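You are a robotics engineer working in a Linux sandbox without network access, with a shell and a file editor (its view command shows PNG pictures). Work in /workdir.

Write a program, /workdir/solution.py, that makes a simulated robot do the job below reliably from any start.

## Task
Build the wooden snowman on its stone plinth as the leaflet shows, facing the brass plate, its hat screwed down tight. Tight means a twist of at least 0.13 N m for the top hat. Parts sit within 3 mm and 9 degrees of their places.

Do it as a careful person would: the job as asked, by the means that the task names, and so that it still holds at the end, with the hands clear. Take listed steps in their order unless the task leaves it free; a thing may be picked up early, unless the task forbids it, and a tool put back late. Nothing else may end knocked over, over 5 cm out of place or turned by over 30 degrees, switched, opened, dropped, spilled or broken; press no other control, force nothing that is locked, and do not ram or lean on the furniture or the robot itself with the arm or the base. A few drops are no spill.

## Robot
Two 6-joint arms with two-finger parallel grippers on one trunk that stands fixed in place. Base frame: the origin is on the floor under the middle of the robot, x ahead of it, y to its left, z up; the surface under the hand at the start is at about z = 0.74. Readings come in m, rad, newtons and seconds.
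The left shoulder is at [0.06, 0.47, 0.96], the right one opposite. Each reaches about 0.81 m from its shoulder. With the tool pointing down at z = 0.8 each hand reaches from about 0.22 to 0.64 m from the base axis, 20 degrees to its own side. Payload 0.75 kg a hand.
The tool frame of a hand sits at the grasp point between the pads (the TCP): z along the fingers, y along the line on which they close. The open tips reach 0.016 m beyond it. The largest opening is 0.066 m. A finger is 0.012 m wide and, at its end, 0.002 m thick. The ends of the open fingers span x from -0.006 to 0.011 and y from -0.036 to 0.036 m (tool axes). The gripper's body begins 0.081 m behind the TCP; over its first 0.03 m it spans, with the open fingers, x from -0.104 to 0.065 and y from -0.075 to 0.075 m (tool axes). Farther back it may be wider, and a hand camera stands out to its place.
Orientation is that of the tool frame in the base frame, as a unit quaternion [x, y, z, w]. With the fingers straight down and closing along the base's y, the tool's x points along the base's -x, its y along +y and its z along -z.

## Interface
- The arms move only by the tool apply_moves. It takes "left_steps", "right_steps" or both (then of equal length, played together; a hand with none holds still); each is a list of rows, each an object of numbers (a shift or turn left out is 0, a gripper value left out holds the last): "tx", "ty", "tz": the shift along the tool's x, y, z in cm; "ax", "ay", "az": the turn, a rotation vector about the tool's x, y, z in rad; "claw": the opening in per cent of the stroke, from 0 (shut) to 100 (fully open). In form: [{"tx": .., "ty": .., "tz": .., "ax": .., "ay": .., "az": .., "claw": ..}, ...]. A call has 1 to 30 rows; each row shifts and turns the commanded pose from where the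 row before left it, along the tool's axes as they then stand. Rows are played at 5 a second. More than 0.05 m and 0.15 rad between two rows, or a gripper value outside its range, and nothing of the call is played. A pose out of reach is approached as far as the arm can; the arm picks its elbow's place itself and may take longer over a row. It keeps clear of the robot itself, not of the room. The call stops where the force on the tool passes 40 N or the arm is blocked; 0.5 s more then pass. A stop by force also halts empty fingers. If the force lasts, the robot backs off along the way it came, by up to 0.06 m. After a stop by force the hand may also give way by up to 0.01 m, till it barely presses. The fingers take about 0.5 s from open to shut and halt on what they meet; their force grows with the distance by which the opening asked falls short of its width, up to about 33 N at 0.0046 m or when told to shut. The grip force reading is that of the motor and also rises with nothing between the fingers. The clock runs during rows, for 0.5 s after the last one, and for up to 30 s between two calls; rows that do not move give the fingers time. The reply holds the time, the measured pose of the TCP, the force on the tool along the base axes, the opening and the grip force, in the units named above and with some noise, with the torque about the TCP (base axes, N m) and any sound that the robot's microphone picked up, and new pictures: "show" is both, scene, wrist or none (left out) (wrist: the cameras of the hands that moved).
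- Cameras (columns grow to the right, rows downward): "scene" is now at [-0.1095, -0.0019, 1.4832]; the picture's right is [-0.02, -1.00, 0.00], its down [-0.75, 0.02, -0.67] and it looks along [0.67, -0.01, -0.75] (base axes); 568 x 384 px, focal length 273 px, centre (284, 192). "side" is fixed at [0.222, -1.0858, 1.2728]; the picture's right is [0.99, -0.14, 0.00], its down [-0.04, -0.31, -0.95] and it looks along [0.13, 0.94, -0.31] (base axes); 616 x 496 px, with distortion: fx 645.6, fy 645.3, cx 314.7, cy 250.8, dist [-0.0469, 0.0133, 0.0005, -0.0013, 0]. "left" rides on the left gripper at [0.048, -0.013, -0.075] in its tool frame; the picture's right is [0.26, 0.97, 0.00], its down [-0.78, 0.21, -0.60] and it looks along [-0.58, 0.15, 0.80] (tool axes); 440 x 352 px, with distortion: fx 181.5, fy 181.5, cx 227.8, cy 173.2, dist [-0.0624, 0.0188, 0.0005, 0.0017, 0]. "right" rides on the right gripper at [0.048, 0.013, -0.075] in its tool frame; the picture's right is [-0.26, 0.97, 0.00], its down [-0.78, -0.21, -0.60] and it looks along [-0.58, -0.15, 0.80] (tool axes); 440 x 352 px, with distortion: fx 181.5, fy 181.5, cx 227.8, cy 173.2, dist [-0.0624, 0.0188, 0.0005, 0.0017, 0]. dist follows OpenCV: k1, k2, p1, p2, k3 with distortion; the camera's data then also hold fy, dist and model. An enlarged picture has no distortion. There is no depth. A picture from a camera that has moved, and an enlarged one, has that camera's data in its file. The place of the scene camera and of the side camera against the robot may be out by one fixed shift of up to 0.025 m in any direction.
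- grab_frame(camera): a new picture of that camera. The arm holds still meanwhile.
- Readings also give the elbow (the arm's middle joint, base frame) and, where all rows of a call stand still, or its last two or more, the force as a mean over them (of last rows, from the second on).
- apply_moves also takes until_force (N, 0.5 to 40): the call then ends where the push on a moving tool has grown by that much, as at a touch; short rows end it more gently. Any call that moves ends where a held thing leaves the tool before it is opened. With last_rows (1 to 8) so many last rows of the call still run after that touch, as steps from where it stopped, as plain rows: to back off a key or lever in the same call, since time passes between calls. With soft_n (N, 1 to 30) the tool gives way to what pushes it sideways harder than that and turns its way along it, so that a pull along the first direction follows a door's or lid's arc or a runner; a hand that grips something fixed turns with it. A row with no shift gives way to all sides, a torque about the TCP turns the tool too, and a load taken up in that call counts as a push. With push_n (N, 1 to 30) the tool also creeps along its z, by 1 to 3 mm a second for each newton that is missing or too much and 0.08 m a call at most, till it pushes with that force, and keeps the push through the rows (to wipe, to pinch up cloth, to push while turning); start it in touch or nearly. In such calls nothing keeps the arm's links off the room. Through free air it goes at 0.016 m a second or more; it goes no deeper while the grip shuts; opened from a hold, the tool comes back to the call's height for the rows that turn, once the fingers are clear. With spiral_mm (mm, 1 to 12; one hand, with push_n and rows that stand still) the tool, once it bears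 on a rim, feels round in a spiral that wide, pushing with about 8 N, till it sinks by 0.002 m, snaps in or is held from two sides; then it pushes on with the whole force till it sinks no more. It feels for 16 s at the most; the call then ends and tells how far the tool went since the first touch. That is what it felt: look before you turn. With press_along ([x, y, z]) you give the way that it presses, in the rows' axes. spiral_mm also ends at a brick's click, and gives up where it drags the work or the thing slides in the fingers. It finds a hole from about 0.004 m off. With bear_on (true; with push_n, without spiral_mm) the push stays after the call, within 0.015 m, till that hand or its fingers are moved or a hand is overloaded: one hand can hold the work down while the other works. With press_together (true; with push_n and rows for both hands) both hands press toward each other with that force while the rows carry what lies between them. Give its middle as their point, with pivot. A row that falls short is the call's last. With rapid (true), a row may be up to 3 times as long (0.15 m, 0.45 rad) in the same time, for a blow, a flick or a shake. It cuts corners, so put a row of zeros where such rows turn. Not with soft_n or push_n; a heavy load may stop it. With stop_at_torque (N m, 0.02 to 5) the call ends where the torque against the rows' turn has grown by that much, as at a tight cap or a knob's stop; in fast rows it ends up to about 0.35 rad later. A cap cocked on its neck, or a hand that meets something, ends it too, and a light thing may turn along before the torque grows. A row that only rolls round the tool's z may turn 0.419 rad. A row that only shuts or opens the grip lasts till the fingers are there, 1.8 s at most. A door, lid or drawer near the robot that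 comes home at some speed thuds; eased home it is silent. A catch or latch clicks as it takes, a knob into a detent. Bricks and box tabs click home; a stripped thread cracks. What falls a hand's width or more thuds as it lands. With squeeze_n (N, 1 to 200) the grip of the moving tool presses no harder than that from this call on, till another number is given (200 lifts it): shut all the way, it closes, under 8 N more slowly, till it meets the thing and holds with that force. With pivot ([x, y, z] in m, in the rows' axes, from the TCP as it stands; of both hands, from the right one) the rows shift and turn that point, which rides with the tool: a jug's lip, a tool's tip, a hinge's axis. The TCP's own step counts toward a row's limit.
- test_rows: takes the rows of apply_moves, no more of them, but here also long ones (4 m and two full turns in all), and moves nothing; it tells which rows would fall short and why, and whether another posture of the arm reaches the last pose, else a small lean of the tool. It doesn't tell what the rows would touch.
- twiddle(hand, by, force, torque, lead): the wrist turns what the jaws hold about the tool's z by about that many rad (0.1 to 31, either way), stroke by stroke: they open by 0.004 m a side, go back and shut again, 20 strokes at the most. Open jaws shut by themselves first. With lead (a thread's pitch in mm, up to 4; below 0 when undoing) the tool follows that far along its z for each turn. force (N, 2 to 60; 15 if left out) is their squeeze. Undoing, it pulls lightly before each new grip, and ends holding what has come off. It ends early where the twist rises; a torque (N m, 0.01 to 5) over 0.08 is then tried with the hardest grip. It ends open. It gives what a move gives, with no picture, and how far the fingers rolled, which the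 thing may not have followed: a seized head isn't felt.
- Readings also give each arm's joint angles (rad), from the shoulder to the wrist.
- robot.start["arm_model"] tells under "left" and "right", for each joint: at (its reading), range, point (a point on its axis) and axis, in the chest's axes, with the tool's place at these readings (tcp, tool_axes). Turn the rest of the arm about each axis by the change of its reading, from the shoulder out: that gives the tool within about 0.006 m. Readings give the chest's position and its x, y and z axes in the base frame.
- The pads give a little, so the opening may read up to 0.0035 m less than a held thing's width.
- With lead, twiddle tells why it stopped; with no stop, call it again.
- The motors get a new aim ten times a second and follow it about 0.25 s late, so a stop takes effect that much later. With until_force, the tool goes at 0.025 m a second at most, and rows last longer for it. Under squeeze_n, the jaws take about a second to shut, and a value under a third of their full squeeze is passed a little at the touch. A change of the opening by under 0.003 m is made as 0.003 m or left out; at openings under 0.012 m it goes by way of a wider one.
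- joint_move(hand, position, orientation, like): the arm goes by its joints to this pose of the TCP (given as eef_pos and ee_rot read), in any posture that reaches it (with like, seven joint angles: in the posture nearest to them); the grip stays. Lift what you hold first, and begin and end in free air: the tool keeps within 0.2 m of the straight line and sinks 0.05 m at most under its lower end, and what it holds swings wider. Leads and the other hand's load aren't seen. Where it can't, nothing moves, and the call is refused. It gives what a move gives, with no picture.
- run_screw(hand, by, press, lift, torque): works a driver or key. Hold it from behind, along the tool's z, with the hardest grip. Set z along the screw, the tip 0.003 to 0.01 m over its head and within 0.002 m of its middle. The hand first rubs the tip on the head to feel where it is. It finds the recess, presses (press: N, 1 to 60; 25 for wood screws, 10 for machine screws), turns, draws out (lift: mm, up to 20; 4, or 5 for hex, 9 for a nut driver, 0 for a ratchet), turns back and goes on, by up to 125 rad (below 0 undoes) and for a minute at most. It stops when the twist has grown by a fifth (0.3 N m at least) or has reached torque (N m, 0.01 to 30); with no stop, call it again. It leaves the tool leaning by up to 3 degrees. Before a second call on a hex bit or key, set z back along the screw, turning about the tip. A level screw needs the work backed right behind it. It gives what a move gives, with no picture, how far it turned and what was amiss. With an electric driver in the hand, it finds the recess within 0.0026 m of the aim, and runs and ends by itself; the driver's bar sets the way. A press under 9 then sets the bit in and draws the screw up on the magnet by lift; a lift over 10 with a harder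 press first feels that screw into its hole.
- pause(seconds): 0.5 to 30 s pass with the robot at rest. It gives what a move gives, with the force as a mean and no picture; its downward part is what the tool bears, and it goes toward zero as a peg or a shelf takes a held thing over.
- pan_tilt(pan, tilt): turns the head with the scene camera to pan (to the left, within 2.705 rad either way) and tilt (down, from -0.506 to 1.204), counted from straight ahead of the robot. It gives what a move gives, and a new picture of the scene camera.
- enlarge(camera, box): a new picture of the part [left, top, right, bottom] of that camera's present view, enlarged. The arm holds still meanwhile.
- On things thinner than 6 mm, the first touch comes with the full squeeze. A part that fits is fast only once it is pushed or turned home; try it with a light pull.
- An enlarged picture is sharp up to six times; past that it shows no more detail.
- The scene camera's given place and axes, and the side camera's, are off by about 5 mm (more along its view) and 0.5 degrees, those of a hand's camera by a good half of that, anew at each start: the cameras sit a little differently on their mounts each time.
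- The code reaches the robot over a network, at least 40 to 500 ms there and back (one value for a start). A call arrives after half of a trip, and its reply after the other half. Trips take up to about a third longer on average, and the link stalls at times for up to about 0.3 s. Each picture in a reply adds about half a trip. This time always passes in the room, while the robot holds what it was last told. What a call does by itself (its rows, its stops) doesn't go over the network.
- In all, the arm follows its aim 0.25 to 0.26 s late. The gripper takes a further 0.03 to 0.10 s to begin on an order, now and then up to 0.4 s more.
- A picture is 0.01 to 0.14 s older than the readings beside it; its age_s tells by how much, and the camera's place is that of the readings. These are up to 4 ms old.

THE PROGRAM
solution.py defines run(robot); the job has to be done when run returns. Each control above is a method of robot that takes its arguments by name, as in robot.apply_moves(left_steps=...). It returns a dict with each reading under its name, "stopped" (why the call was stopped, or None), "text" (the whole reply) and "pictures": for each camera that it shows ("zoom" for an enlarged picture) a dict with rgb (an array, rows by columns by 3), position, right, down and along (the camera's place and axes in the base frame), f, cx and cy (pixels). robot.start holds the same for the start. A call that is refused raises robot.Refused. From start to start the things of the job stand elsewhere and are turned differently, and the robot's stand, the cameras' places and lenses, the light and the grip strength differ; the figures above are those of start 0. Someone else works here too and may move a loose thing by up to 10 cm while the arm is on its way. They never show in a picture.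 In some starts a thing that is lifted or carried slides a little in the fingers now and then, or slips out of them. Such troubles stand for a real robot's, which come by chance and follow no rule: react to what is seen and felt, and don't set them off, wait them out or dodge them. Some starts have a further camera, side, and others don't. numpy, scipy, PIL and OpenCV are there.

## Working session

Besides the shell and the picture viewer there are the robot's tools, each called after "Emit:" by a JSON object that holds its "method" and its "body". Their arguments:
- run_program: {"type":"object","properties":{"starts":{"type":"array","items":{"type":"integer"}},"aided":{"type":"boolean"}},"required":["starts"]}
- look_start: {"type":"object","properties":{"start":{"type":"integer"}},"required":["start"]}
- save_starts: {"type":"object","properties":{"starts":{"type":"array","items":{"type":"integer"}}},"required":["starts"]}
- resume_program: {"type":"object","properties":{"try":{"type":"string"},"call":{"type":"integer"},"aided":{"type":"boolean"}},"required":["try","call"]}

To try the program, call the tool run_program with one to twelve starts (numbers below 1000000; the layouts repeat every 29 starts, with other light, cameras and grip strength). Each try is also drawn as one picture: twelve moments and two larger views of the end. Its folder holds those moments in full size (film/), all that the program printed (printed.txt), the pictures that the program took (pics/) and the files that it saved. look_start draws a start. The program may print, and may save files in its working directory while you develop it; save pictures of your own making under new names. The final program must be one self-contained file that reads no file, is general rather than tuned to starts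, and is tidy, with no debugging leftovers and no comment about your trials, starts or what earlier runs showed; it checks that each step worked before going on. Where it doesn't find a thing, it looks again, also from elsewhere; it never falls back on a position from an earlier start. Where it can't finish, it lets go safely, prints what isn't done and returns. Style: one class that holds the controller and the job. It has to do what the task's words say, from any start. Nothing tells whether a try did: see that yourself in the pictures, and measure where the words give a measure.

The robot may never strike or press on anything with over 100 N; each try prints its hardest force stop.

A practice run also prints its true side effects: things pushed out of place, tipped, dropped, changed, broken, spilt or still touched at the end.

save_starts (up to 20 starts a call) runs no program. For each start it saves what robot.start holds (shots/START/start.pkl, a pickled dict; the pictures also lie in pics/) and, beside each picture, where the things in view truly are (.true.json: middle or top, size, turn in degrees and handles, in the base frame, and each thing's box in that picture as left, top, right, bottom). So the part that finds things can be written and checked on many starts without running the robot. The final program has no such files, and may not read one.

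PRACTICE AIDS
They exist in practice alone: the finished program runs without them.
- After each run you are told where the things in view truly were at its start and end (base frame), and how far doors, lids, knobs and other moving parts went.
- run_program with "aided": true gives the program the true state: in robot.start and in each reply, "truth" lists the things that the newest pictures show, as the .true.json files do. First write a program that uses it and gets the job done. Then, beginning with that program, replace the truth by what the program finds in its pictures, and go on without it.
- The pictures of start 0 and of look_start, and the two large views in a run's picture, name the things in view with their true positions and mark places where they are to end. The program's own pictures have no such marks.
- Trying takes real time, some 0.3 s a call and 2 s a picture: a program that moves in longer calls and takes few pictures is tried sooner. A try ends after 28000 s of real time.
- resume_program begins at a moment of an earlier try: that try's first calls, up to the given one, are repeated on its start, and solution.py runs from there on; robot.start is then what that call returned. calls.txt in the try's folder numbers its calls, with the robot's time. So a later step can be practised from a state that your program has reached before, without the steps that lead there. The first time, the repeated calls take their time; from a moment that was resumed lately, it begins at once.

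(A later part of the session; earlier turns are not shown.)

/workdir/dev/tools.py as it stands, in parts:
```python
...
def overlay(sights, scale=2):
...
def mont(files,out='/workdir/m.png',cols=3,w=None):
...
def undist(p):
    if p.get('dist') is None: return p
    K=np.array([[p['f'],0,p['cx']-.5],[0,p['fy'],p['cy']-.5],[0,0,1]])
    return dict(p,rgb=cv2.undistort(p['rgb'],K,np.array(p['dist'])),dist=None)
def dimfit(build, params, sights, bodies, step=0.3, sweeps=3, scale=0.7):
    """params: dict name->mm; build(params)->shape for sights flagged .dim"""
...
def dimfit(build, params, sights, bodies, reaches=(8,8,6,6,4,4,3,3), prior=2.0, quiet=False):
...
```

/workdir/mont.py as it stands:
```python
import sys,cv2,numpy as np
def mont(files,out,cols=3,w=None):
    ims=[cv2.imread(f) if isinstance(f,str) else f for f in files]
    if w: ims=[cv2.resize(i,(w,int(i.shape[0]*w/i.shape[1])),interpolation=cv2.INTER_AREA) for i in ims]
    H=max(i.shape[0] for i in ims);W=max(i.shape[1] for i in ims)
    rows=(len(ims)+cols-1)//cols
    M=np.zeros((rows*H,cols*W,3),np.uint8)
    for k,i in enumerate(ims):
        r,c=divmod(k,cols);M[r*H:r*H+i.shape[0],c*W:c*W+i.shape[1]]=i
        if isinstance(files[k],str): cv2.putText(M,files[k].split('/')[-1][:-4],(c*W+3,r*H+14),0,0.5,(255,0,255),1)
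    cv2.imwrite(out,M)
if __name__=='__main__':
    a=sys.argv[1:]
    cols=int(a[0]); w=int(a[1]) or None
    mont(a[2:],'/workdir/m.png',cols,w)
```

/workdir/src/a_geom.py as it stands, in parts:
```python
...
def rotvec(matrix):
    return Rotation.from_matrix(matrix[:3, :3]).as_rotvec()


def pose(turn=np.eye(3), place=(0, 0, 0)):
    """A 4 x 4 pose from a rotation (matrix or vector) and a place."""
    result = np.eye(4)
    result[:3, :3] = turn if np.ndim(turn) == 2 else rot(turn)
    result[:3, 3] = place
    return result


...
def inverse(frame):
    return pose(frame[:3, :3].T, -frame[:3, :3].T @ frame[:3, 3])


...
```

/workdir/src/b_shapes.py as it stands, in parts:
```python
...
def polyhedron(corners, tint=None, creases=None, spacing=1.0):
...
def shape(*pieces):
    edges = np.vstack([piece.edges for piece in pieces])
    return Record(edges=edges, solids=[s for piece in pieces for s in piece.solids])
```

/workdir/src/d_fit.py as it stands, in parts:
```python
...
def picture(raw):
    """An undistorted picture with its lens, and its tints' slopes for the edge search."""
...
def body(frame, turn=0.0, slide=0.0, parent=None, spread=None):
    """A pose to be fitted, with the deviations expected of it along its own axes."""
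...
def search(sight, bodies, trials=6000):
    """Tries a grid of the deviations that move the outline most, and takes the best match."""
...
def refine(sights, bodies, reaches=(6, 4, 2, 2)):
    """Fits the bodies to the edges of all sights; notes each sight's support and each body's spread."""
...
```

```bash
cd /workdir; cat src/d_fit.py load.py dev/tools.py
```

```text
# ---------------------------------------------------------------- laying shapes over pictures

def picture(raw):
    """An undistorted picture with its lens, and its tints' slopes for the edge search."""
    colours = cv2.GaussianBlur(np.asarray(raw['rgb'], np.float32), (0, 0), .8)
    layers = np.array([colours @ np.float32(tint) for tint in TINTS.values()])
    slopes = np.stack(np.gradient(layers, axis=(2, 1)), axis=-1)
    axes = Rotation.from_matrix(np.array([raw['right'], raw['down'], raw['along']]).T).as_matrix()
    return Record(colours=colours, slopes=slopes, size=np.array(colours.shape[1::-1]), focal=raw['f'],
                  centre=np.array([raw['cx'], raw['cy']]) - .5, told=pose(axes, raw['position']))


def pixels(pic, points):
    """Where points given in the camera's axes lie in the picture."""
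    return pic.centre + pic.focal * points[..., :2] / np.maximum(points[..., 2:], 1e-4)


def body(frame, turn=0.0, slide=0.0, parent=None, spread=None):
    """A pose to be fitted, with the deviations expected of it along its own axes."""
    if spread is None:
        spread = np.diag(np.r_[turn * np.ones(3), slide * np.ones(3)] ** 2)
    sizes, axes = np.linalg.eigh(spread)
    keep = sizes > 1e-14
    return Record(frame=frame.copy(), parent=parent, modes=axes[:, keep] * np.sqrt(sizes[keep]),
                  amounts=np.zeros(keep.sum()), spread=spread)


def world(item):
    return item.frame if item.parent is None else world(item.parent) @ item.frame


def lineage(item):
    return [] if item is None else [item] + lineage(item.parent)


def hidden(points, eye, solids, margin):
    """Which points have one of the solids, grown by the margin, between them and the eye."""
    result = np.zeros(len(points), bool)
    rays = unit(eye - points)
    for item in solids:
        near = np.flatnonzero(np.linalg.norm(np.cross(item.middle - points, rays), axis=1) < item.radius + margin)
        if len(near):
            height = points[near] @ item.planes[:, :3].T + item.planes[:, 3] - margin
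            rate = rays[near] @ item.planes[:, :3].T
            reach = -height / np.where(np.abs(rate) < 1e-9, 1e-9, rate)
            enter = np.where(rate < 0, reach, 0).max(1)
            leave = np.where(rate >= 0, reach, np.inf).min(1)
            result[near] |= (leave > np.maximum(enter, 2 * MM)) & (enter < np.linalg.norm(eye - points[near], axis=1))
    return result


def outline(sight, spacing=4):
    """The visible edge samples of a sighted shape: points, pixels, outward normals and tints."""
    camera, frame = world(sight.camera), world(sight.body)
    edges, eye = sight.shape.edges, carry(inverse(frame), camera[:3, 3])
    rays = unit(eye - edges[:, :3])
    first, second = (edges[:, 3:6] * rays).sum(1), (edges[:, 6:9] * rays).sum(1)
    keep = np.choose(edges[:, 9].astype(int), [first * second < 0, np.minimum(first, second) > .15, first > .25])
    edges, first, second = edges[keep], first[keep, None], second[keep, None]
    relative = inverse(camera) @ frame
    normals = ((edges[:, 6:9] * first - edges[:, 3:6] * second) * np.sign(first)) @ relative[:3, :3].T
    points = carry(relative, edges[:, :3])
    places = pixels(sight.pic, points)
    inside = np.flatnonzero((points[:, 2] > .01) & (places > 3).all(1) & (places < sight.pic.size - 4).all(1))
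    cells = (places[inside] // spacing) @ (1, 1000) + edges[inside, 10] * 1e6
    keep = inside[np.unique(cells, return_index=True)[1]]
    keep = keep[~hidden(edges[keep, :3], eye, sight.shape.solids, -.3 * MM)]
    for other, other_shape, margin in sight.screens:
        to_other = inverse(world(other)) @ frame
        keep = keep[~hidden(carry(to_other, edges[keep, :3]), carry(to_other, eye), other_shape.solids, margin)]
    return Record(points=edges[keep, :3], places=places[keep], normals=unit(normals[keep, :2]),
                  tints=edges[keep, 10].astype(int))


def contrast(pic, line, places):
    """The slope of each sample's tint across the outline, at pixel places (samples first)."""
    columns, rows = np.moveaxis(np.clip(np.rint(places), 0, pic.size - 1).astype(int), -1, 0)
    slope = -(pic.slopes[line.tints[:, None], rows, columns] * line.normals[:, None].astype(np.float32)).sum(-1)
    return np.where(line.tints[:, None] == 0, np.abs(slope), np.maximum(slope, 0))


def nearest_edges(pic, line, reach):
    """For each sample, the offset along its normal to the likeliest edge, and that edge's weight."""
    steps = np.arange(-reach - 2, reach + 3)
    along = line.normals[:, ::-1] * (1, -1)
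    profile = 0
    for aside in (-1.3, 0, 1.3):
        places = np.float32((line.places + aside * along)[:, None] + steps[:, None] * line.normals[:, None])
        profile = profile + cv2.remap(pic.colours, places, None, cv2.INTER_LINEAR, borderMode=cv2.BORDER_REPLICATE) / 3
    tints = np.array(list(TINTS.values()))[line.tints]
    slope = ((profile[:, :-2] - profile[:, 2:]) * tints[:, None]).sum(-1) / 2
    slope = np.where(line.tints[:, None] == 0, np.abs(slope), slope)
    before, here, after = slope[:, :-2], slope[:, 1:-1], slope[:, 2:]
    weight = np.where((here > before) & (here >= after) & (here > 1.5), here / (np.abs(here) + 5), 0)
    best = (weight * np.exp(-(steps[2:-2] / (reach + 1)) ** 2)).argmax(1)
    before, here, after, weight = (a[np.arange(len(best)), best] for a in (before, here, after, weight))
    return steps[2:-2][best] + .5 * (after - before) / np.maximum(2 * here - before - after, 1e-6), weight


def pixel_rates(sight, line, bodies):
    """How the samples move in the picture with each mode of the bodies: samples x 2 x modes."""
    camera = world(sight.camera)
    points = carry(world(sight.body), line.points)
    seen = carry(inverse(camera), points)
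    lens = (camera[:3, :2].T - (seen[:, :2] / seen[:, 2:])[..., None] * camera[:3, 2]) * sight.pic.focal / seen[:, 2:, None]
    columns = []
    for item in bodies:
        sign = sum(item is b for b in lineage(sight.body)) - sum(item is b for b in lineage(sight.camera))
        frame = world(item)
        turns, slides = (frame[:3, :3] @ item.modes[:3]).T, (frame[:3, :3] @ item.modes[3:]).T
        columns.append(sign * (np.cross(turns, (points - frame[:3, 3])[:, None]) + slides))
    return lens @ np.concatenate(columns, axis=1).transpose(0, 2, 1)


def nudge(bodies, amounts):
    for item in bodies:
        own, amounts = np.split(amounts, [len(item.amounts)])
        item.amounts = item.amounts + own
        item.frame = moved(item.frame, item.modes @ own)


def search(sight, bodies, trials=6000):
    """Tries a grid of the deviations that move the outline most, and takes the best match."""
    line = outline(sight)
    if len(line.points) < 12:
        return
    every = 1 + len(line.points) // 220
    line = Record(**{name: values[::every] for name, values in vars(line).items()})
    rates = pixel_rates(sight, line, bodies)
    _, sizes, modes = np.linalg.svd(rates.reshape(-1, rates.shape[2]) / np.sqrt(len(rates)), full_matrices=False)
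    sizes, modes, pitch = 2.7 * sizes[:3], modes[:3], 1.5
    while np.prod(2 * (sizes // pitch) + 1) > trials:
        pitch *= 1.1
    axes = [np.arange(-(size // pitch), size // pitch + 1) * pitch * 2.7 / max(size, 1e-9) for size in sizes]
    grid = np.stack(np.meshgrid(*axes), -1).reshape(-1, len(axes)) @ modes
    pic = sight.pic
    if pitch > 2.2:
        soft = [cv2.GaussianBlur(layer, (0, 0), pitch / 2.5) * np.sqrt(pitch / 2) for layer in pic.slopes]
        pic = Record(slopes=np.array(soft), size=pic.size)
    slope = contrast(pic, line, line.places[:, None] + (rates @ grid.T).transpose(0, 2, 1))
    weights = np.where(line.tints == 0, .5, 1)
    score = weights @ (slope / (slope + 6)) / weights.sum() - .004 * (grid ** 2).sum(1)
    nudge(bodies, grid[score.argmax()])


def refine(sights, bodies, reaches=(6, 4, 2, 2)):
    """Fits the bodies to the edges of all sights; notes each sight's support and each body's spread."""
    count = sum(len(item.amounts) for item in bodies)
    for reach in reaches:
        rates, offsets, weights = [np.zeros((0, count))], [[]], [[]]
        for sight in sights:
            line = outline(sight)
            sight.count, sight.support = len(line.points), 0.0
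            if sight.count:
                offset, weight = nearest_edges(sight.pic, line, reach)
                sight.support = np.mean((weight > .3) & (np.abs(offset) < 1.2))
                rates.append((line.normals[:, None] @ pixel_rates(sight, line, bodies))[:, 0])
                offsets.append(offset)
                weights.append(weight)
        rates, offsets, weights = np.vstack(rates), np.concatenate(offsets), np.concatenate(weights)
        amounts, step = np.concatenate([item.amounts for item in bodies]), np.zeros(count)
        for scale in np.geomspace(reach, max(.5, reach / 5), 5):
            trust = weights / (1 + ((offsets - rates @ step) / scale) ** 2) ** 2
            information = rates.T @ (rates * trust[:, None]) + np.eye(count)
            step = np.linalg.solve(information, rates.T @ (trust * offsets) - amounts)
        nudge(bodies, step)
    spread, at = np.linalg.inv(information), 0
    for item in bodies:
        end = at + len(item.amounts)
        item.spread, at = item.modes @ spread[at:end, at:end] @ item.modes.T, end

import glob
for f in sorted(glob.glob('/workdir/src/*.py'))+['/workdir/dev/tools.py']: exec(compile(open(f).read(),f,'exec'))
import pickle, os, sys, time
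np.set_printoptions(precision=4, suppress=True, linewidth=160)
def overlay(sights, scale=2):
    pic=sights[0].pic
    im=cv2.resize(np.clip(pic.colours[...,::-1],0,255).astype(np.uint8),None,fx=scale,fy=scale,interpolation=cv2.INTER_CUBIC)
    for s in sights:
        l=outline(s)
        if not len(l.points): continue
        off,w=nearest_edges(s.pic,l,3)
        for p,o,ww in zip(l.places,off,w):
            col=(0,255,0) if (ww>.3 and abs(o)<.6) else (0,255,255) if (ww>.3 and abs(o)<1.2) else (255,0,255)
            cv2.circle(im,tuple(int(x) for x in np.rint(((p+.5)*scale-.5)*16)),14,col,-1,cv2.LINE_AA,4)
    return im
def mont(files,out='/workdir/m.png',cols=3,w=None):
    ims=[cv2.imread(f) if isinstance(f,str) else f for f in files]
    if w: ims=[cv2.resize(i,(w,int(i.shape[0]*w/i.shape[1])),interpolation=cv2.INTER_AREA) for i in ims]
    H=max(i.shape[0] for i in ims);W=max(i.shape[1] for i in ims)
    rows=(len(ims)+cols-1)//cols
    M=np.zeros((rows*H,cols*W,3),np.uint8)
    for k,i in enumerate(ims):
        r,c=divmod(k,cols);M[r*H:r*H+i.shape[0],c*W:c*W+i.shape[1]]=i
        cv2.putText(M,files[k].split('/')[-1][:-4] if isinstance(files[k],str) else str(k),(c*W+3,r*H+14),0,0.5,(255,0,255),1)
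    cv2.imwrite(out,M)
def undist(p):
    if p.get('dist') is None: return p
    K=np.array([[p['f'],0,p['cx']-.5],[0,p['fy'],p['cy']-.5],[0,0,1]])
    return dict(p,rgb=cv2.undistort(p['rgb'],K,np.array(p['dist'])),dist=None)
def dimfit(build, params, sights, bodies, step=0.3, sweeps=3, scale=0.7):
    """params: dict name->mm; build(params)->shape for sights flagged .dim"""
    def cost(pp):
        sh=build(Record(**pp)); c=0
        for s in sights:
            if not getattr(s,'dim',True): continue
            s.shape=sh; l=outline(s,1.5)
            if len(l.points)<3: continue
            off,w=nearest_edges(s.pic,l,4); k=max(scale,s.pic.focal*0.25e-3/np.linalg.norm(world(s.camera)[:3,3]-world(s.body)[:3,3]))
            c+=np.sum(w*(1-1/(1+(off/k)**2)))/max(np.sum(w),1e-6)
        return c
    for sw in range(sweeps):
        cost(params); refine(sights,bodies,(4,2,2))
        for k in params:
            ds=np.arange(-3,4)*step*(1 if sw<sweeps-1 else .5)
            cs=np.array([cost(dict(params,**{k:params[k]+d})) for d in ds]); i=int(cs.argmin()); d=ds[i]
            if 0<i<6: d+= (ds[1]-ds[0])*.5*(cs[i-1]-cs[i+1])/max(cs[i-1]+cs[i+1]-2*cs[i],1e-9)
            params[k]=round(float(params[k]+d),2)
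        print(round(cost(params),3),params)
    return params
def fingers0(w):
    P=[(x,y,z) for x,y0,y1,z in [(-6,0,2,16),(6,0,2,16),(-22,4,22,-36),(22,4,22,-36),(30,5,27,-45),(30,5,27,-55),(-27,5,27,-57),(-20,6,27,-80),(20,6,27,-80)] for y in (y0,y1)]
    return shape(*[polyhedron((np.array(P)+[0,w*500,0])*[1,s,1]) for s in (1,-1)])
def readpose(r,h): return pose(Rotation.from_quat(r[h+'_ee_rot']).as_matrix(),r[h+'_eef_pos'])
def dimfit(build, params, sights, bodies, reaches=(8,8,6,6,4,4,3,3), prior=2.0, quiet=False):
    from scipy.spatial import cKDTree
    keys=list(params); p0=np.array([params[k] for k in keys],float); p=p0+1e-3*np.arange(len(keys))/len(keys)
    mk=lambda v: build(Record(**dict(zip(keys,v))))
    for reach in reaches:
        sh=mk(p); alt=[]
        for i in range(len(keys)):
            q=p.copy(); q[i]+=1e-4; alt.append(mk(q))
        A=[];b=[];W=[];S=[]; trees={}
        for s in sights:
            dim=getattr(s,'dim',True); nm=getattr(s,'name',None)
            pick=lambda x:(x[nm] if isinstance(x,dict) else x)
            if dim: s.shape=pick(sh)
            l=outline(s,3)
            if len(l.points)<3: continue
            off,w=nearest_edges(s.pic,l,reach); J=(l.normals[:,None]@pixel_rates(s,l,bodies))[:,0]; D=np.zeros((len(off),len(keys)))
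            rel=inverse(world(s.camera))@world(s.body)
            if dim:
              for i,a in enumerate(alt):
                E=pick(a).edges[:,:3]
                if (nm,i) not in trees: trees[nm,i]=cKDTree(E)
                d,j=trees[nm,i].query(l.points); D[:,i]=np.where(d<1e-6,((pixels(s.pic,carry(rel,E[j]))-l.places)*l.normals).sum(1)/1e-4,0)
            k=max(1,s.pic.focal*0.25e-3/np.linalg.norm(rel[:3,3]))
            A.append(np.c_[J,D*prior]/k);b.append(off/k);W.append(w)
        A=np.vstack(A);b=np.concatenate(b);W=np.concatenate(W); x0=np.concatenate([i.amounts for i in bodies]+[(p-p0)/prior]); st=np.zeros(len(x0))
        for sc in np.geomspace(reach,max(.6,reach/4),6):
            t=W/(1+((b-A@st)/sc)**2)**2; I=A.T@(A*t[:,None])+np.eye(len(x0)); st=np.linalg.solve(I,A.T@(t*b)-x0)
        nudge(bodies,st[:-len(keys)]); p=p+st[-len(keys):]*prior
    sd=np.sqrt(np.diag(np.linalg.inv(I)))[-len(keys):]*prior
    print(' '.join(f'{k}={v:.2f}({e:.2f})' for k,v,e in zip(keys,p,sd)))
    return dict(zip(keys,p))
```

```bash
cd /workdir; cat dev/base.py dev/ctl.py dev/e5.py
```

```text
import numpy as np, cv2, time, pickle, os
from scipy.spatial.transform import Rotation as Rot
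np.set_printoptions(precision=4, suppress=True, linewidth=160)
def rv(v): return cv2.Rodrigues(np.asarray(v,float).reshape(3))[0]
def logr(R): return Rot.from_matrix(R).as_rotvec()
def rx(a): return rv([a,0,0])
def ry(a): return rv([0,a,0])
def rz(a): return rv([0,0,a])
def pose(R=np.eye(3),p=(0,0,0)):
    T=np.eye(4);T[:3,:3]=R;T[:3,3]=p;return T
def inv(T): return pose(T[:3,:3].T,-T[:3,:3].T@T[:3,3])
def unit(v): v=np.asarray(v,float); return v/np.linalg.norm(v)
def xf(T,P): return np.asarray(P,float)@T[:3,:3].T+T[:3,3]
DOWN=np.diag([-1.,1,-1])
def hand_pose(r,h): return pose(Rot.from_quat(r[h+'_ee_rot']).as_matrix(),r[h+'_eef_pos'])
def cam_pose(p):
    R=np.array([p['right'],p['down'],p['along']],float).T
    u,_,vt=np.linalg.svd(R); return pose(u@vt,p['position'])
def proj(p,T,P):
    Q=xf(inv(T),P); x=Q[...,0]/Q[...,2]; y=Q[...,1]/Q[...,2]
    if p.get('dist') is not None:
        k1,k2,p1,p2,k3=p['dist']; r2=x*x+y*y; k=1+k1*r2+k2*r2**2+k3*r2**3
        x,y=x*k+2*p1*x*y+p2*(r2+2*x*x), y*k+p1*(r2+2*y*y)+2*p2*x*y
    return np.stack([p['f']*x+p['cx'],p.get('fy',p['f'])*y+p['cy']],-1)
SIDE={'left':1,'right':-1}
def fk(h,q,allf=False):
    s=SIDE[h]; q0,q1,q3,q4,q5,q6=q
    T=pose(rz(-s*q0),[0.06,0.47*s,0.96]); F=[T]
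    T=T@pose(ry(q1)); F.append(T)
    T=T@pose(ry(q3-np.pi/2),[0.05955,0,0.3]); F.append(T)
    T=T@pose(rx(-s*q4),[0.2,0,0]); F.append(T)
    T=T@pose(ry(q5),[0.1,0,0]); F.append(T)
    T=T@pose(rx(-s*q6)@ry(np.pi/2),[0.19974,0,0]); F.append(T)
    return F if allf else T
def qof(r,h): return np.delete(np.array(r[h+'_joint angles']),2)
LIM=np.array([[-3.054,3.054],[-1.815,1.2217],[0.035,3.107],[-3.054,3.054],[-1.8326,2.199],[-3.054,3.054]])
def ik(h,T):
    s=SIDE[h]; w=T[:3,3]-0.19974*T[:3,2]-[0.06,0.47*s,0.96]
    hd=np.arctan2(w[1],w[0]); r=np.hypot(w[0],w[1]); d=np.hypot(r,w[2]); a=np.hypot(0.3,0.05955); b=0.3
    if d>a+b-1e-4 or d<0.05: return []
    up=np.arctan2(w[2],r)+np.arccos((a*a+d*d-b*b)/(2*a*d))
    q1=np.pi/2-up-np.arctan2(0.05955,0.3)
    pitch=np.arctan2(a*np.sin(up)-w[2],r-a*np.cos(up)); q3=pitch+np.pi/2-q1
    M=(rz(hd)@ry(pitch)).T@T[:3,:3]@ry(-np.pi/2); out=[]
    for sg in (1,-1):
        q5=sg*np.arccos(np.clip(M[0,0],-1,1))
        q4=np.arctan2(sg*M[1,0],-sg*M[2,0]); q6=np.arctan2(sg*M[0,1],sg*M[0,2])
        out.append(np.array([-s*hd,q1,q3,-s*q4,q5,-s*q6]))
    return out
def rows_between(A,B,step=0.03,turn=0.12,n=None):
    D=inv(A)@B; w=logr(D[:3,:3])
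    n=n or max(1,int(np.ceil(max(np.linalg.norm(D[:3,3])/step,np.linalg.norm(w)/turn))))
    rows=[]
    for i in range(n):
        t=rv(w*i/n).T@D[:3,3]/n*100
        rows.append(dict(tx=t[0],ty=t[1],tz=t[2],ax=w[0]/n,ay=w[1]/n,az=w[2]/n))
    return [{k:float(v) for k,v in r.items()} for r in rows]
class Dev:
    def __init__(s,robot):
        s.robot=robot; s.r=robot.start; s.cmd={h:hand_pose(s.r,h) for h in SIDE}; s.log=[]; s.pics=[]
        s.truth={}
        s.note(robot.start)
        s.mount={h:pose(rv(np.radians([-31.2*SIDE[h],-23.95,72.42*SIDE[h]])),[0.0482,-0.0128*SIDE[h],-0.0747]) for h in SIDE}
    def note(s,r):
        if 'time' in r: s.r=r
        if r.get('truth'):
            s.things=r['truth']
            for t in r['truth']:
                s.truth[t['name']]=t
        s.log.append(({k:v for k,v in r.items() if k!='pictures'},{h:s.cmd[h].copy() for h in SIDE}))
        return r
    def go(s,h,T,claw=None,step=0.03,turn=0.12,hold=0,**kw):
        rows=rows_between(s.cmd[h],T,step,turn)+[{}]*hold
        if claw is not None: rows[0]['claw']=claw
        while rows:
            r=s.robot.apply_moves(**{h+'_steps':rows[:30]},**kw); rows=rows[30:]
            if r['stopped']: print('STOP',r['stopped'])
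        s.cmd[h]=T.copy()
        return s.note(r)
    def jump(s,h,T):
        r=s.robot.joint_move(hand=h,position=[float(x) for x in T[:3,3]],orientation=[float(x) for x in Rot.from_matrix(T[:3,:3]).as_quat()])
        s.cmd[h]=T.copy(); return s.note(r)
    def snap(s,c,tag=''):
        r=s.note(s.robot.grab_frame(camera=c)); p=r['pictures'][c]; s.keep(p,c,tag); return p
    def keep(s,p,c,tag):
        s.pics.append(dict(p,cam=c,tag=tag,r={k:v for k,v in s.r.items() if k!='pictures'},cmd={h:s.cmd[h].copy() for h in SIDE}))
    def zoom(s,c,uv,k,tag=''):
        H,W=s.robot.start['pictures'][c]['rgb'].shape[:2] if c in s.robot.start['pictures'] else (352,440)
        w,hh=W/k/2,H/k/2; u=np.clip(uv[0],w,W-w); v=np.clip(uv[1],hh,H-hh)
        r=s.note(s.robot.enlarge(camera=c,box=[int(round(x)) for x in (u-w,v-hh,u+w,v+hh)])); p=r['pictures']['zoom']; s.keep(p,c,tag); return p
    def save(s): pickle.dump((s.log,s.pics),open('data.pkl','wb'))
def tool(p,yaw=0,tilt=0):
    return pose(rz(np.radians(yaw))@ry(-np.radians(tilt))@DOWN,p)
def run(robot):
    d=Dev(robot); tr=d.truth
    P=np.array(tr['stone plinth']['centre']); P[2]=0.80
    d.go('right',tool([0.3,-0.3,1.05]))
    T=tool(P+(-0.05,0.08,0.13),-55,20); d.go('left',T,hold=8); p=d.snap('left'); uv=proj(p,cam_pose(p),P+[0,0,0.02])
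    q0=ik('left',T)[0]; print(q0)
    for j in range(6):
        for k in (1,2,3,4,3,2,1,0,-1,-2,-1,0):
            q=q0.copy(); q[j]+=k*0.008
            d.go('left',fk('left',q),hold=5); d.zoom('left',uv,1.6,f'j{j}')
    d.save()
```

View /workdir/start0/pics/000_scene.png

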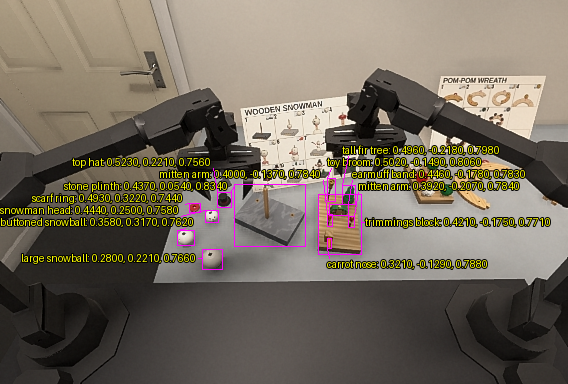

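```bash
cd /workdir; ls shots/2 shots/2/pics; cat shots/2/pics/000_scene.true.json | head -c 5000; echo; ls runs/007_start0/pics | head -50; ls pics
```

```text
shots/2:
pics
start.pkl

shots/2/pics:
000_left.json
000_left.png
000_left.true.json
000_right.json
000_right.png
000_right.true.json
000_scene.json
000_scene.png
000_scene.true.json
000_side.json
000_side.png
000_side.true.json
{"time_s": 0.0, "things": [{"name": "stone plinth", "centre": [0.405, 0.121, 0.834], "size": [0.2, 0.13, 0.189], "yaw": -94.0, "tilt": 0, "foot_top_z": [0.74, 0.929], "box": [266, 146, 332, 210]}, {"name": "large snowball", "centre": [0.275, 0.191, 0.766], "size": [0.058, 0.058, 0.052], "yaw": -101.0, "tilt": 0, "foot_top_z": [0.74, 0.792], "box": [260, 200, 278, 218]}, {"name": "buttoned snowball", "centre": [0.369, 0.37, 0.762], "size": [0.049, 0.049, 0.043], "yaw": 13.0, "tilt": 0, "foot_top_z": [0.74, 0.783], "box": [222, 170, 236, 183]}, {"name": "snowman head", "centre": [0.474, 0.282, 0.758], "size": [0.042, 0.042, 0.036], "yaw": 48.0, "tilt": 0, "foot_top_z": [0.74, 0.776], "box": [256, 155, 268, 166]}, {"name": "scarf ring", "centre": [0.372, 0.294, 0.744], "size": [0.038, 0.038, 0.009], "yaw": -160.0, "tilt": 0, "foot_top_z": [0.74, 0.749], "box": [245, 178, 255, 188]}, {"name": "earmuff band", "centre": [0.362, -0.137, 0.783], "size": [0.059, 0.022, 0.033], "yaw": -95.0, "tilt": 0, "foot_top_z": [0.767, 0.8], "box": [365, 201, 386, 215]}, {"name": "carrot nose", "centre": [0.235, -0.092, 0.788], "size": [0.013, 0.013, 0.042], "yaw": -95.0, "tilt": 88, "foot_top_z": [0.781, 0.795], "box": [355, 235, 360, 246]}, {"name": "mitten arm", "centre": [0.314, -0.098, 0.784], "size": [0.014, 0.014, 0.064], "yaw": -95.0, "tilt": 0, "foot_top_z": [0.752, 0.816], "box": [360, 211, 367, 222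]}, {"name": "mitten arm", "centre": [0.308, -0.168, 0.784], "size": [0.014, 0.014, 0.064], "yaw": -95.0, "tilt": 0, "foot_top_z": [0.752, 0.816], "box": [382, 218, 391, 229]}, {"name": "toy broom", "centre": [0.416, -0.108, 0.806], "size": [0.021, 0.021, 0.12], "yaw": -95.0, "tilt": 2, "foot_top_z": [0.746, 0.867], "box": [366, 174, 379, 196]}, {"name": "tall fir tree", "centre": [0.413, -0.177, 0.798], "size": [0.042, 0.042, 0.099], "yaw": -95.0, "tilt": 0, "foot_top_z": [0.749, 0.848], "box": [382, 185, 399, 204]}, {"name": "top hat", "centre": [0.54, 0.183, 0.756], "size": [0.05, 0.05, 0.032], "yaw": -75.0, "tilt": 0, "foot_top_z": [0.74, 0.772], "box": [286, 148, 298, 162]}, {"name": "trimmings block", "centre": [0.336, -0.135, 0.771], "size": [0.13, 0.22, 0.062], "yaw": -95.0, "tilt": 0, "foot_top_z": [0.74, 0.802], "box": [344, 186, 397, 258]}, {"name": "leaflet", "centre": [0.707, 0.136, 0.873], "size": [0.42, 0.193, 0.265], "yaw": -92.0, "tilt": 0, "foot_top_z": [0.74, 1.005], "box": [258, 57, 385, 157]}]}
000_left.json
000_left.png
000_right.json
000_right.png
000_scene.json
000_scene.png
000_side.json
000_side.png
004_side.json
004_side.png
005_scene.json
005_scene.png
006_zoom.json
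006_zoom.png
007_zoom.json
007_zoom.png
008_zoom.json
008_zoom.png
009_zoom.json
009_zoom.png
010_zoom.json
010_zoom.png
011_zoom.json
011_zoom.png
012_zoom.json
012_zoom.png
013_zoom.json
013_zoom.png
014_zoom.json
014_zoom.png
015_zoom.json
015_zoom.png
016_zoom.json
016_zoom.png
017_zoom.json
017_zoom.png
018_zoom.json
018_zoom.png
019_zoom.json
019_zoom.png
020_zoom.json
020_zoom.png
```

```bash
cd /workdir; ls runs/002_start0/pics/*.png runs/003_start0/pics/*.png | tr '\n' ' '; python3 mont.py 3 568 $(ls runs/002_start0/pics/*zoom.png | head -9)
```

```text
runs/002_start0/pics/000_left.png runs/002_start0/pics/000_right.png runs/002_start0/pics/000_scene.png runs/002_start0/pics/000_side.png runs/002_start0/pics/001_zoom.png runs/002_start0/pics/002_zoom.png runs/002_start0/pics/003_zoom.png runs/002_start0/pics/004_zoom.png runs/002_start0/pics/005_zoom.png runs/002_start0/pics/006_zoom.png runs/002_start0/pics/007_zoom.png runs/003_start0/pics/000_left.png runs/003_start0/pics/000_right.png runs/003_start0/pics/000_scene.png runs/003_start0/pics/000_side.png runs/003_start0/pics/003_scene.png runs/003_start0/pics/004_zoom.png runs/003_start0/pics/005_zoom.png runs/003_start0/pics/006_zoom.png runs/003_start0/pics/007_zoom.png runs/003_start0/pics/008_zoom.png runs/003_start0/pics/009_zoom.png runs/003_start0/pics/010_zoom.png runs/003_start0/pics/011_zoom.png runs/003_start0/pics/012_zoom.png runs/003_start0/pics/013_zoom.png 
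```

View /workdir/m.png

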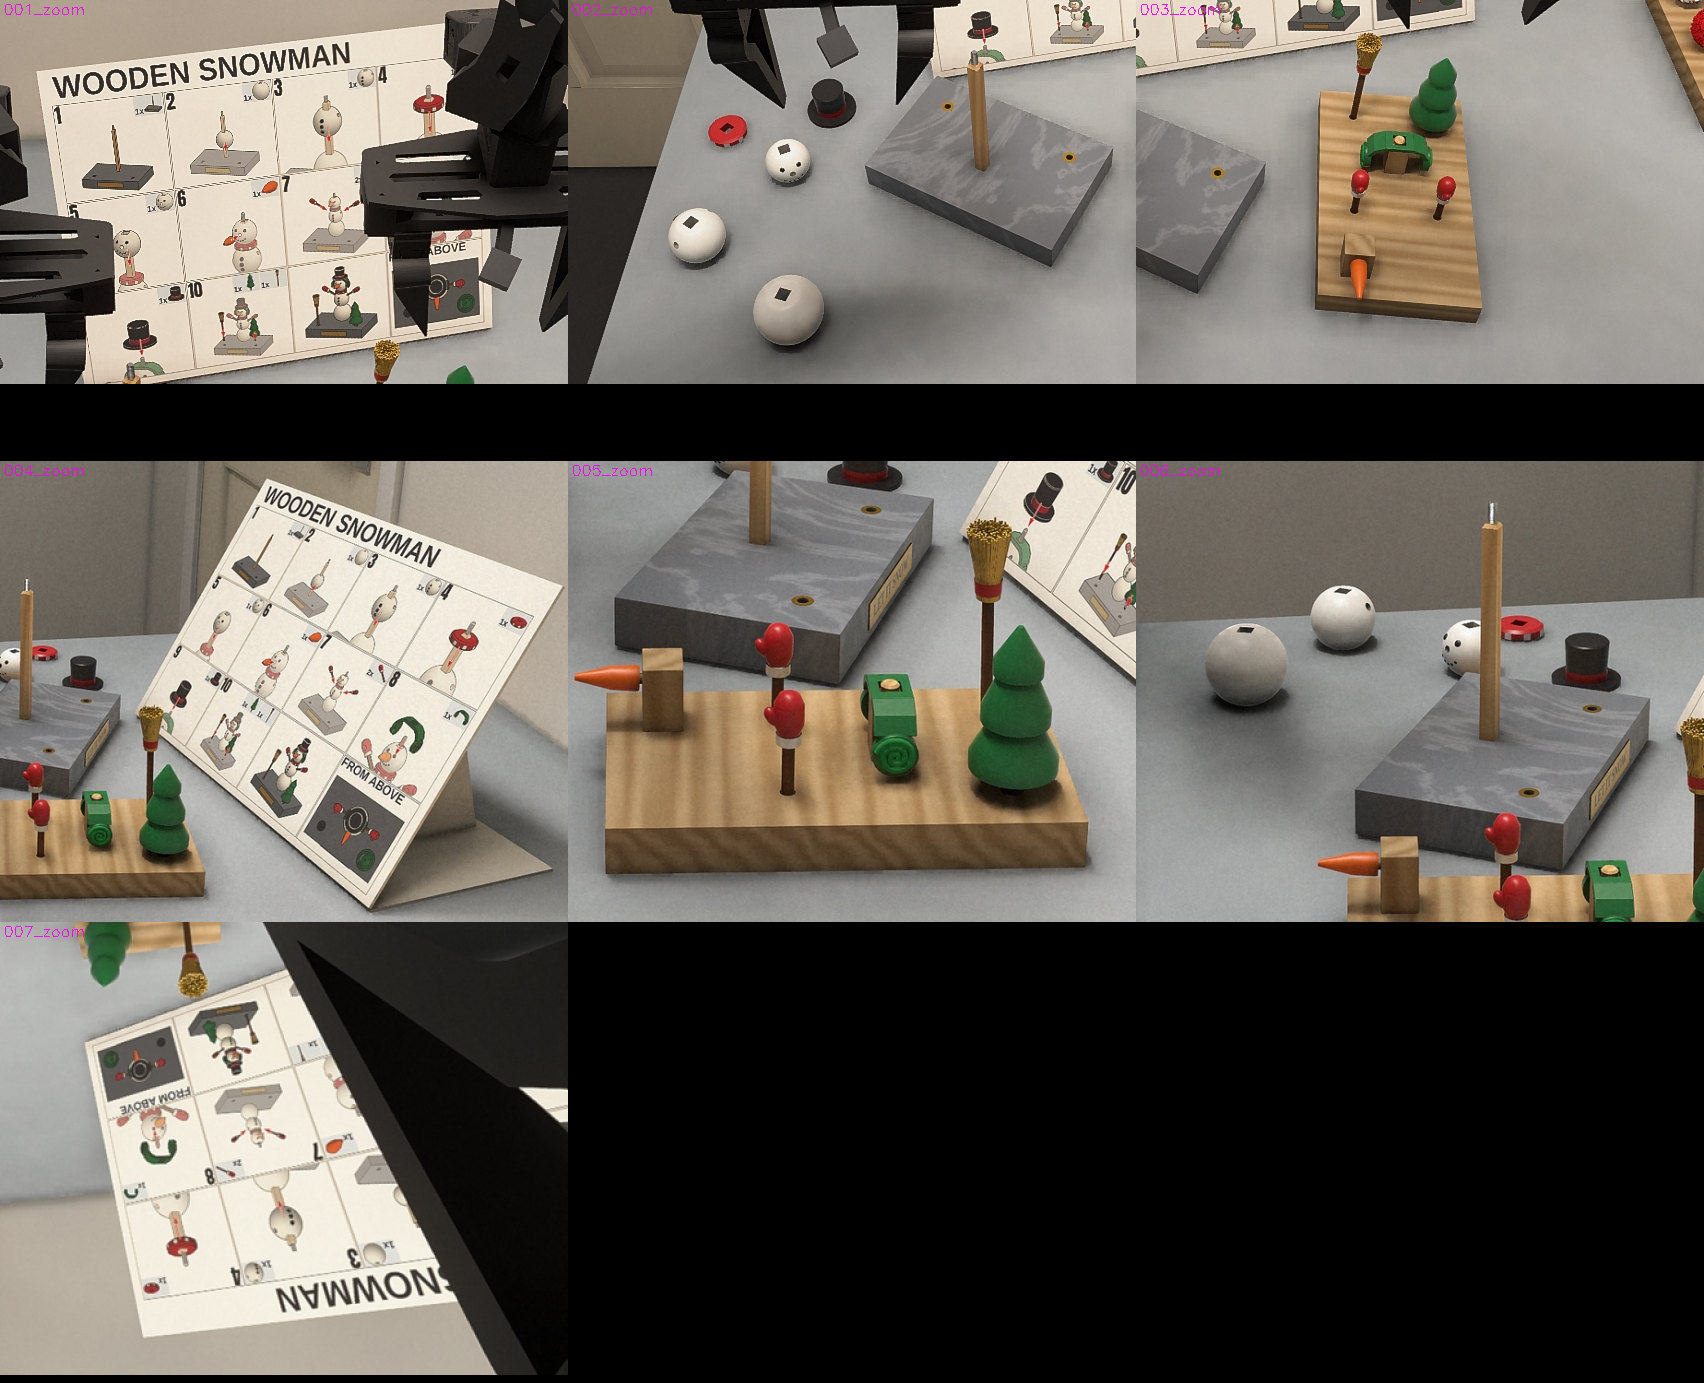

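```bash
cd /workdir; cat > t11.py <<'E'
exec(open('load.py').read())
ims=[]
for st,h in ((2,'left'),(2,'right'),(5,'left'),(7,'right')):
    r=pickle.load(open(f'shots/{st}/start.pkl','rb'))
    p=undist(r['pictures'][h]); ims.append(cv2.resize(p['rgb'][...,::-1],None,fx=2,fy=2,interpolation=cv2.INTER_CUBIC))
    print(st,h,p['f'],p['cx'],p['cy'],r[h+'_grip_width'])
mont(ims,cols=2)
for st in range(20):
    r=pickle.load(open(f'shots/{st}/start.pkl','rb'))
    import json
    tr={}
    for c in ('scene','side','left','right'):
        f=f'shots/{st}/pics/000_{c}.true.json'
        if os.path.exists(f):
            for t in json.load(open(f))['things']: tr[t['name']]=t
    P=tr['stone plinth'];B=tr['trimmings block']
    post=np.array(P['centre'][:2])+(rot(Z*P['yaw']*DEG)@[0,.014,0])[:2]
    print(st,'post',post,P['yaw'],'dL %.3f dR %.3f'%(np.linalg.norm(post-(.06,.47)),np.linalg.norm(post-(.06,-.47))),'block',B['centre'][:2],B['yaw'],'hat',tr.get('top hat',{}).get('centre',[0,0])[:2],len(tr), r['pictures']['left']['f'])
E
python3 t11.py
```

```text
2 left 181.5 227.8 173.2 0.066
2 right 181.5 227.8 173.2 0.066
5 left 181.5 227.8 173.2 0.066
7 right 181.5 227.8 173.2 0.0659
0 post [0.4248 0.0608] 61.0 dL 0.548 dR 0.644 block [0.421, -0.175] -96.0 hat [0.523, 0.221] 12 181.5
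1 post [ 0.417 -0.128] -176.0 dL 0.696 dR 0.494 block [0.42, -0.314] -81.0 hat [0.496, 0.06] 13 181.5
2 post [0.419 0.12 ] -94.0 dL 0.501 dR 0.691 block [0.336, -0.135] -95.0 hat [0.54, 0.183] 13 181.5
3 post [0.3174 0.0499] -107.0 dL 0.493 dR 0.580 block [0.358, -0.171] -106.0 hat [0.241, 0.249] 15 181.5
4 post [ 0.407  -0.0975] -92.0 dL 0.665 dR 0.509 block [0.377, -0.291] -86.0 hat [0.347, 0.089] 15 181.5
5 post [0.4009 0.1269] -82.0 dL 0.484 dR 0.687 block [0.337, -0.115] -86.0 hat [0.58, 0.381] 12 181.5
6 post [0.372  0.0993] -93.0 dL 0.485 dR 0.649 block [0.406, -0.092] -92.0 hat [0.475, 0.295] 13 181.5
7 post [0.4369 0.0742] -85.0 dL 0.547 dR 0.662 block [0.439, -0.192] -75.0 hat [0.578, 0.02] 13 181.5
8 post [0.3939 0.0028] -95.0 dL 0.574 dR 0.579 block [0.412, -0.233] -106.0 hat [0.511, 0.186] 12 181.5
9 post [0.3766 0.1164] -76.0 dL 0.475 dR 0.666 block [0.365, -0.115] -70.0 hat [0.622, 0.255] 12 181.5
10 post [0.3115 0.0504] -105.0 dL 0.489 dR 0.578 block [0.358, -0.161] -90.0 hat [0.366, 0.227] 13 181.5
11 post [0.4429 0.0405] -96.0 dL 0.575 dR 0.638 block [0.421, -0.161] -81.0 hat [0.553, -0.013] 12 181.5
12 post [0.3722 0.1239] -5.0 dL 0.466 dR 0.671 block [0.35, -0.071] -88.0 hat [0.535, 0.237] 15 181.5
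13 post [ 0.3658 -0.094 ] 179.0 dL 0.642 dR 0.485 block [0.422, -0.315] -76.0 hat [0.522, -0.015] 13 181.5
14 post [0.3977 0.055 ] -177.0 dL 0.535 dR 0.624 block [0.328, -0.102] -95.0 hat [0.545, 0.315] 12 181.5
15 post [0.4493 0.0457] -108.0 dL 0.576 dR 0.646 block [0.391, -0.155] -86.0 hat [0.563, -0.13] 12 181.5
16 post [0.4167 0.0629] -7.0 dL 0.541 dR 0.641 block [0.364, -0.169] -103.0 hat [0.336, 0.207] 13 181.5
17 post [0.4533 0.0767] 11.0 dL 0.556 dR 0.674 block [0.403, -0.155] -103.0 hat [0.385, 0.304] 12 181.5
18 post [ 0.407  -0.0008] -89.0 dL 0.585 dR 0.584 block [0.439, -0.228] -103.0 hat [0.384, 0.271] 12 181.5
19 post [0.402 0.103] -86.0 dL 0.502 dR 0.667 block [0.351, -0.137] -99.0 hat [0.484, 0.284] 13 181.5
```

View /workdir/m.png

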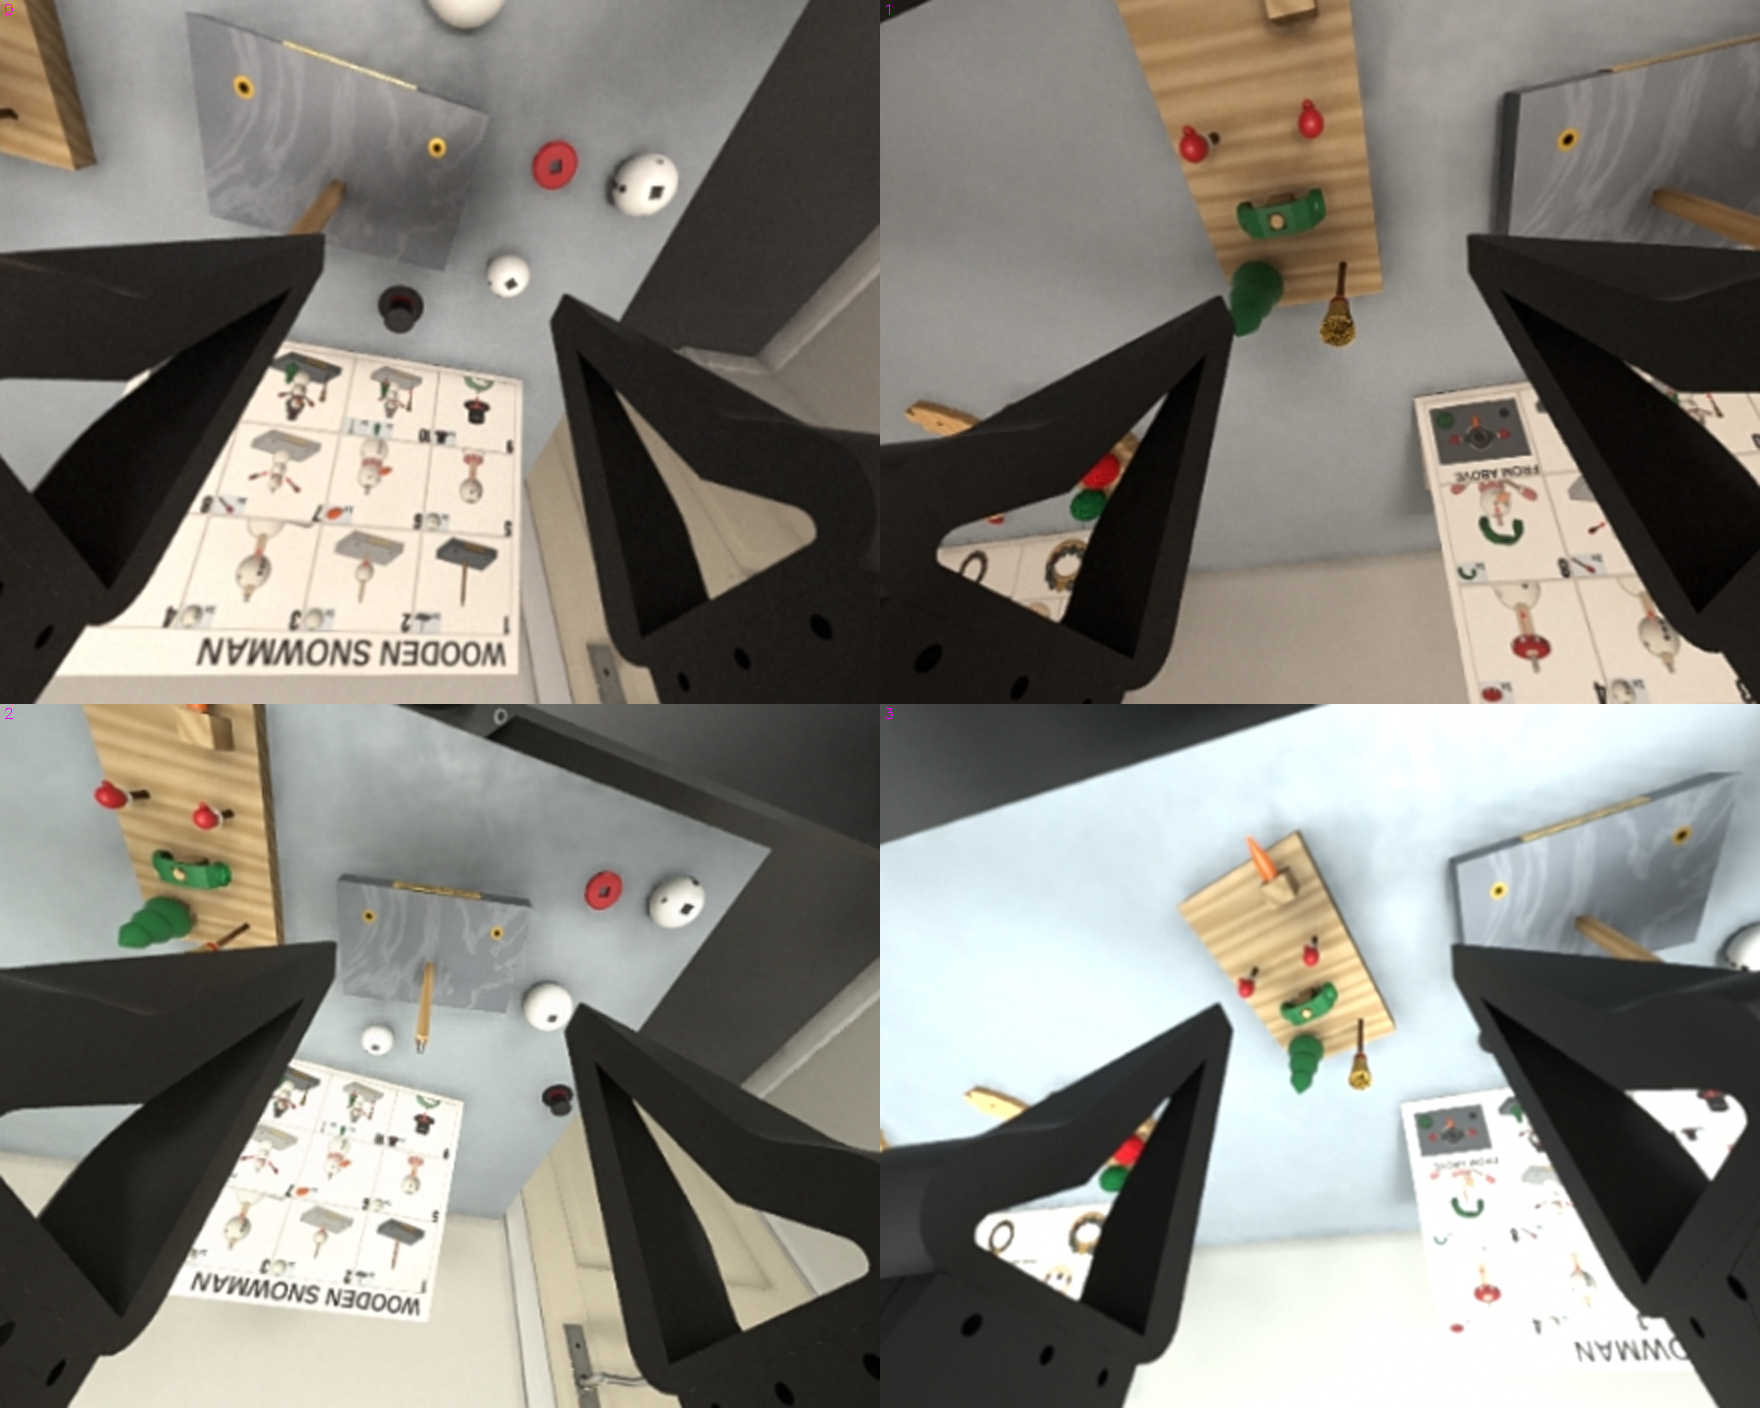

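```bash
cd /workdir; cat > t11.py <<'E'
exec(open('load.py').read())
def mount(s): return pose(rot(np.array([-31.2*s,-23.95,72.42*s])*DEG),[0.0482,-0.0128*s,-0.0747])
def build(p,w=33):
    P=[(x,y,z) for xs,ys,z in [((-p.m0,p.p0),(p.i0,p.o0),p.z0),((-p.m1,p.p1),(p.i1,p.o1),-25),] for x in xs for y in ys]
    pcs=[polyhedron((np.array(P)+[0,w,0])*[1,s,1],'dark',spacing=.5) for s in (1,-1)]
    for q in pcs: q.edges=q.edges[q.edges[:,2]>-.0235]
    return shape(*pcs)
par=dict(m0=5,p0=5,i0=0,o0=2,z0=15,m1=17.5,p1=17.5,i1=3.5,o1=17)
sh=build(Record(**par)); tool=body(np.eye(4)); S=[];B=[]
for st in range(20):
  r=pickle.load(open(f'shots/{st}/start.pkl','rb'))
  for h,s in (('left',1),('right',-1)):
    pic=picture(undist(r['pictures'][h])); cam=body(mount(s),.35*DEG,2.5*MM)
    si=Record(pic=pic,camera=cam,body=tool,shape=sh,screens=[]); search(si,[cam]); refine([si],[cam]); S.append(si);B.append(cam)
for k in range(2):
    par=dimfit(build,par,S,B,reaches=(8,6,4,3,3),prior=3)
D=np.array([np.r_[rotvec(b.frame@inverse(mount(s)))/DEG,(b.frame-mount(s))[:3,3]/MM] for b,s in zip(B,[1,-1]*20)])
print(D[::2].mean(0),D[::2].std(0));print(D[1::2].mean(0),D[1::2].std(0))
for si in S: refine([si],[si.camera],(2,))
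print([round(float(s.support),2) for s in S])
mont([overlay([s],3)[250:850,100:1300] for s in S[4:8]],cols=2,w=900)
E
time python3 t11.py
```

```text
m0=1.69(0.86) p0=8.11(0.72) i0=0.37(0.54) o0=2.38(0.66) z0=16.62(1.51) m1=16.51(1.32) p1=16.99(0.54) i1=4.38(0.67) o1=19.02(1.37)
m0=1.46(0.86) p0=8.32(0.72) i0=0.29(0.54) o0=2.35(0.66) z0=16.54(1.51) m1=16.35(1.32) p1=17.07(0.54) i1=4.35(0.67) o1=19.28(1.37)
[ 0.004  -0.0082 -0.0589 -0.2466  0.5772  0.4816] [0.1319 0.118  0.2028 2.1127 1.6705 2.6157]
[ 0.0365  0.0076  0.0923  0.2274 -2.2656 -0.4674] [0.0859 0.0922 0.0865 3.1668 1.5363 2.1383]
[1.0, 0.2, 0.99, 0.19, 0.99, 0.11, 0.99, 0.22, 0.98, 0.17, 0.98, 0.17, 1.0, 0.11, 0.99, 0.11, 0.99, 0.12, 1.0, 0.12, 0.98, 0.21, 0.99, 0.09, 0.97, 0.11, 0.97, 0.14, 0.99, 0.15, 0.98, 0.11, 0.97, 0.13, 1.0, 0.19, 0.91, 0.12, 0.96, 0.14]
real	0m4.961s
user	0m7.893s
sys	0m0.560s
```

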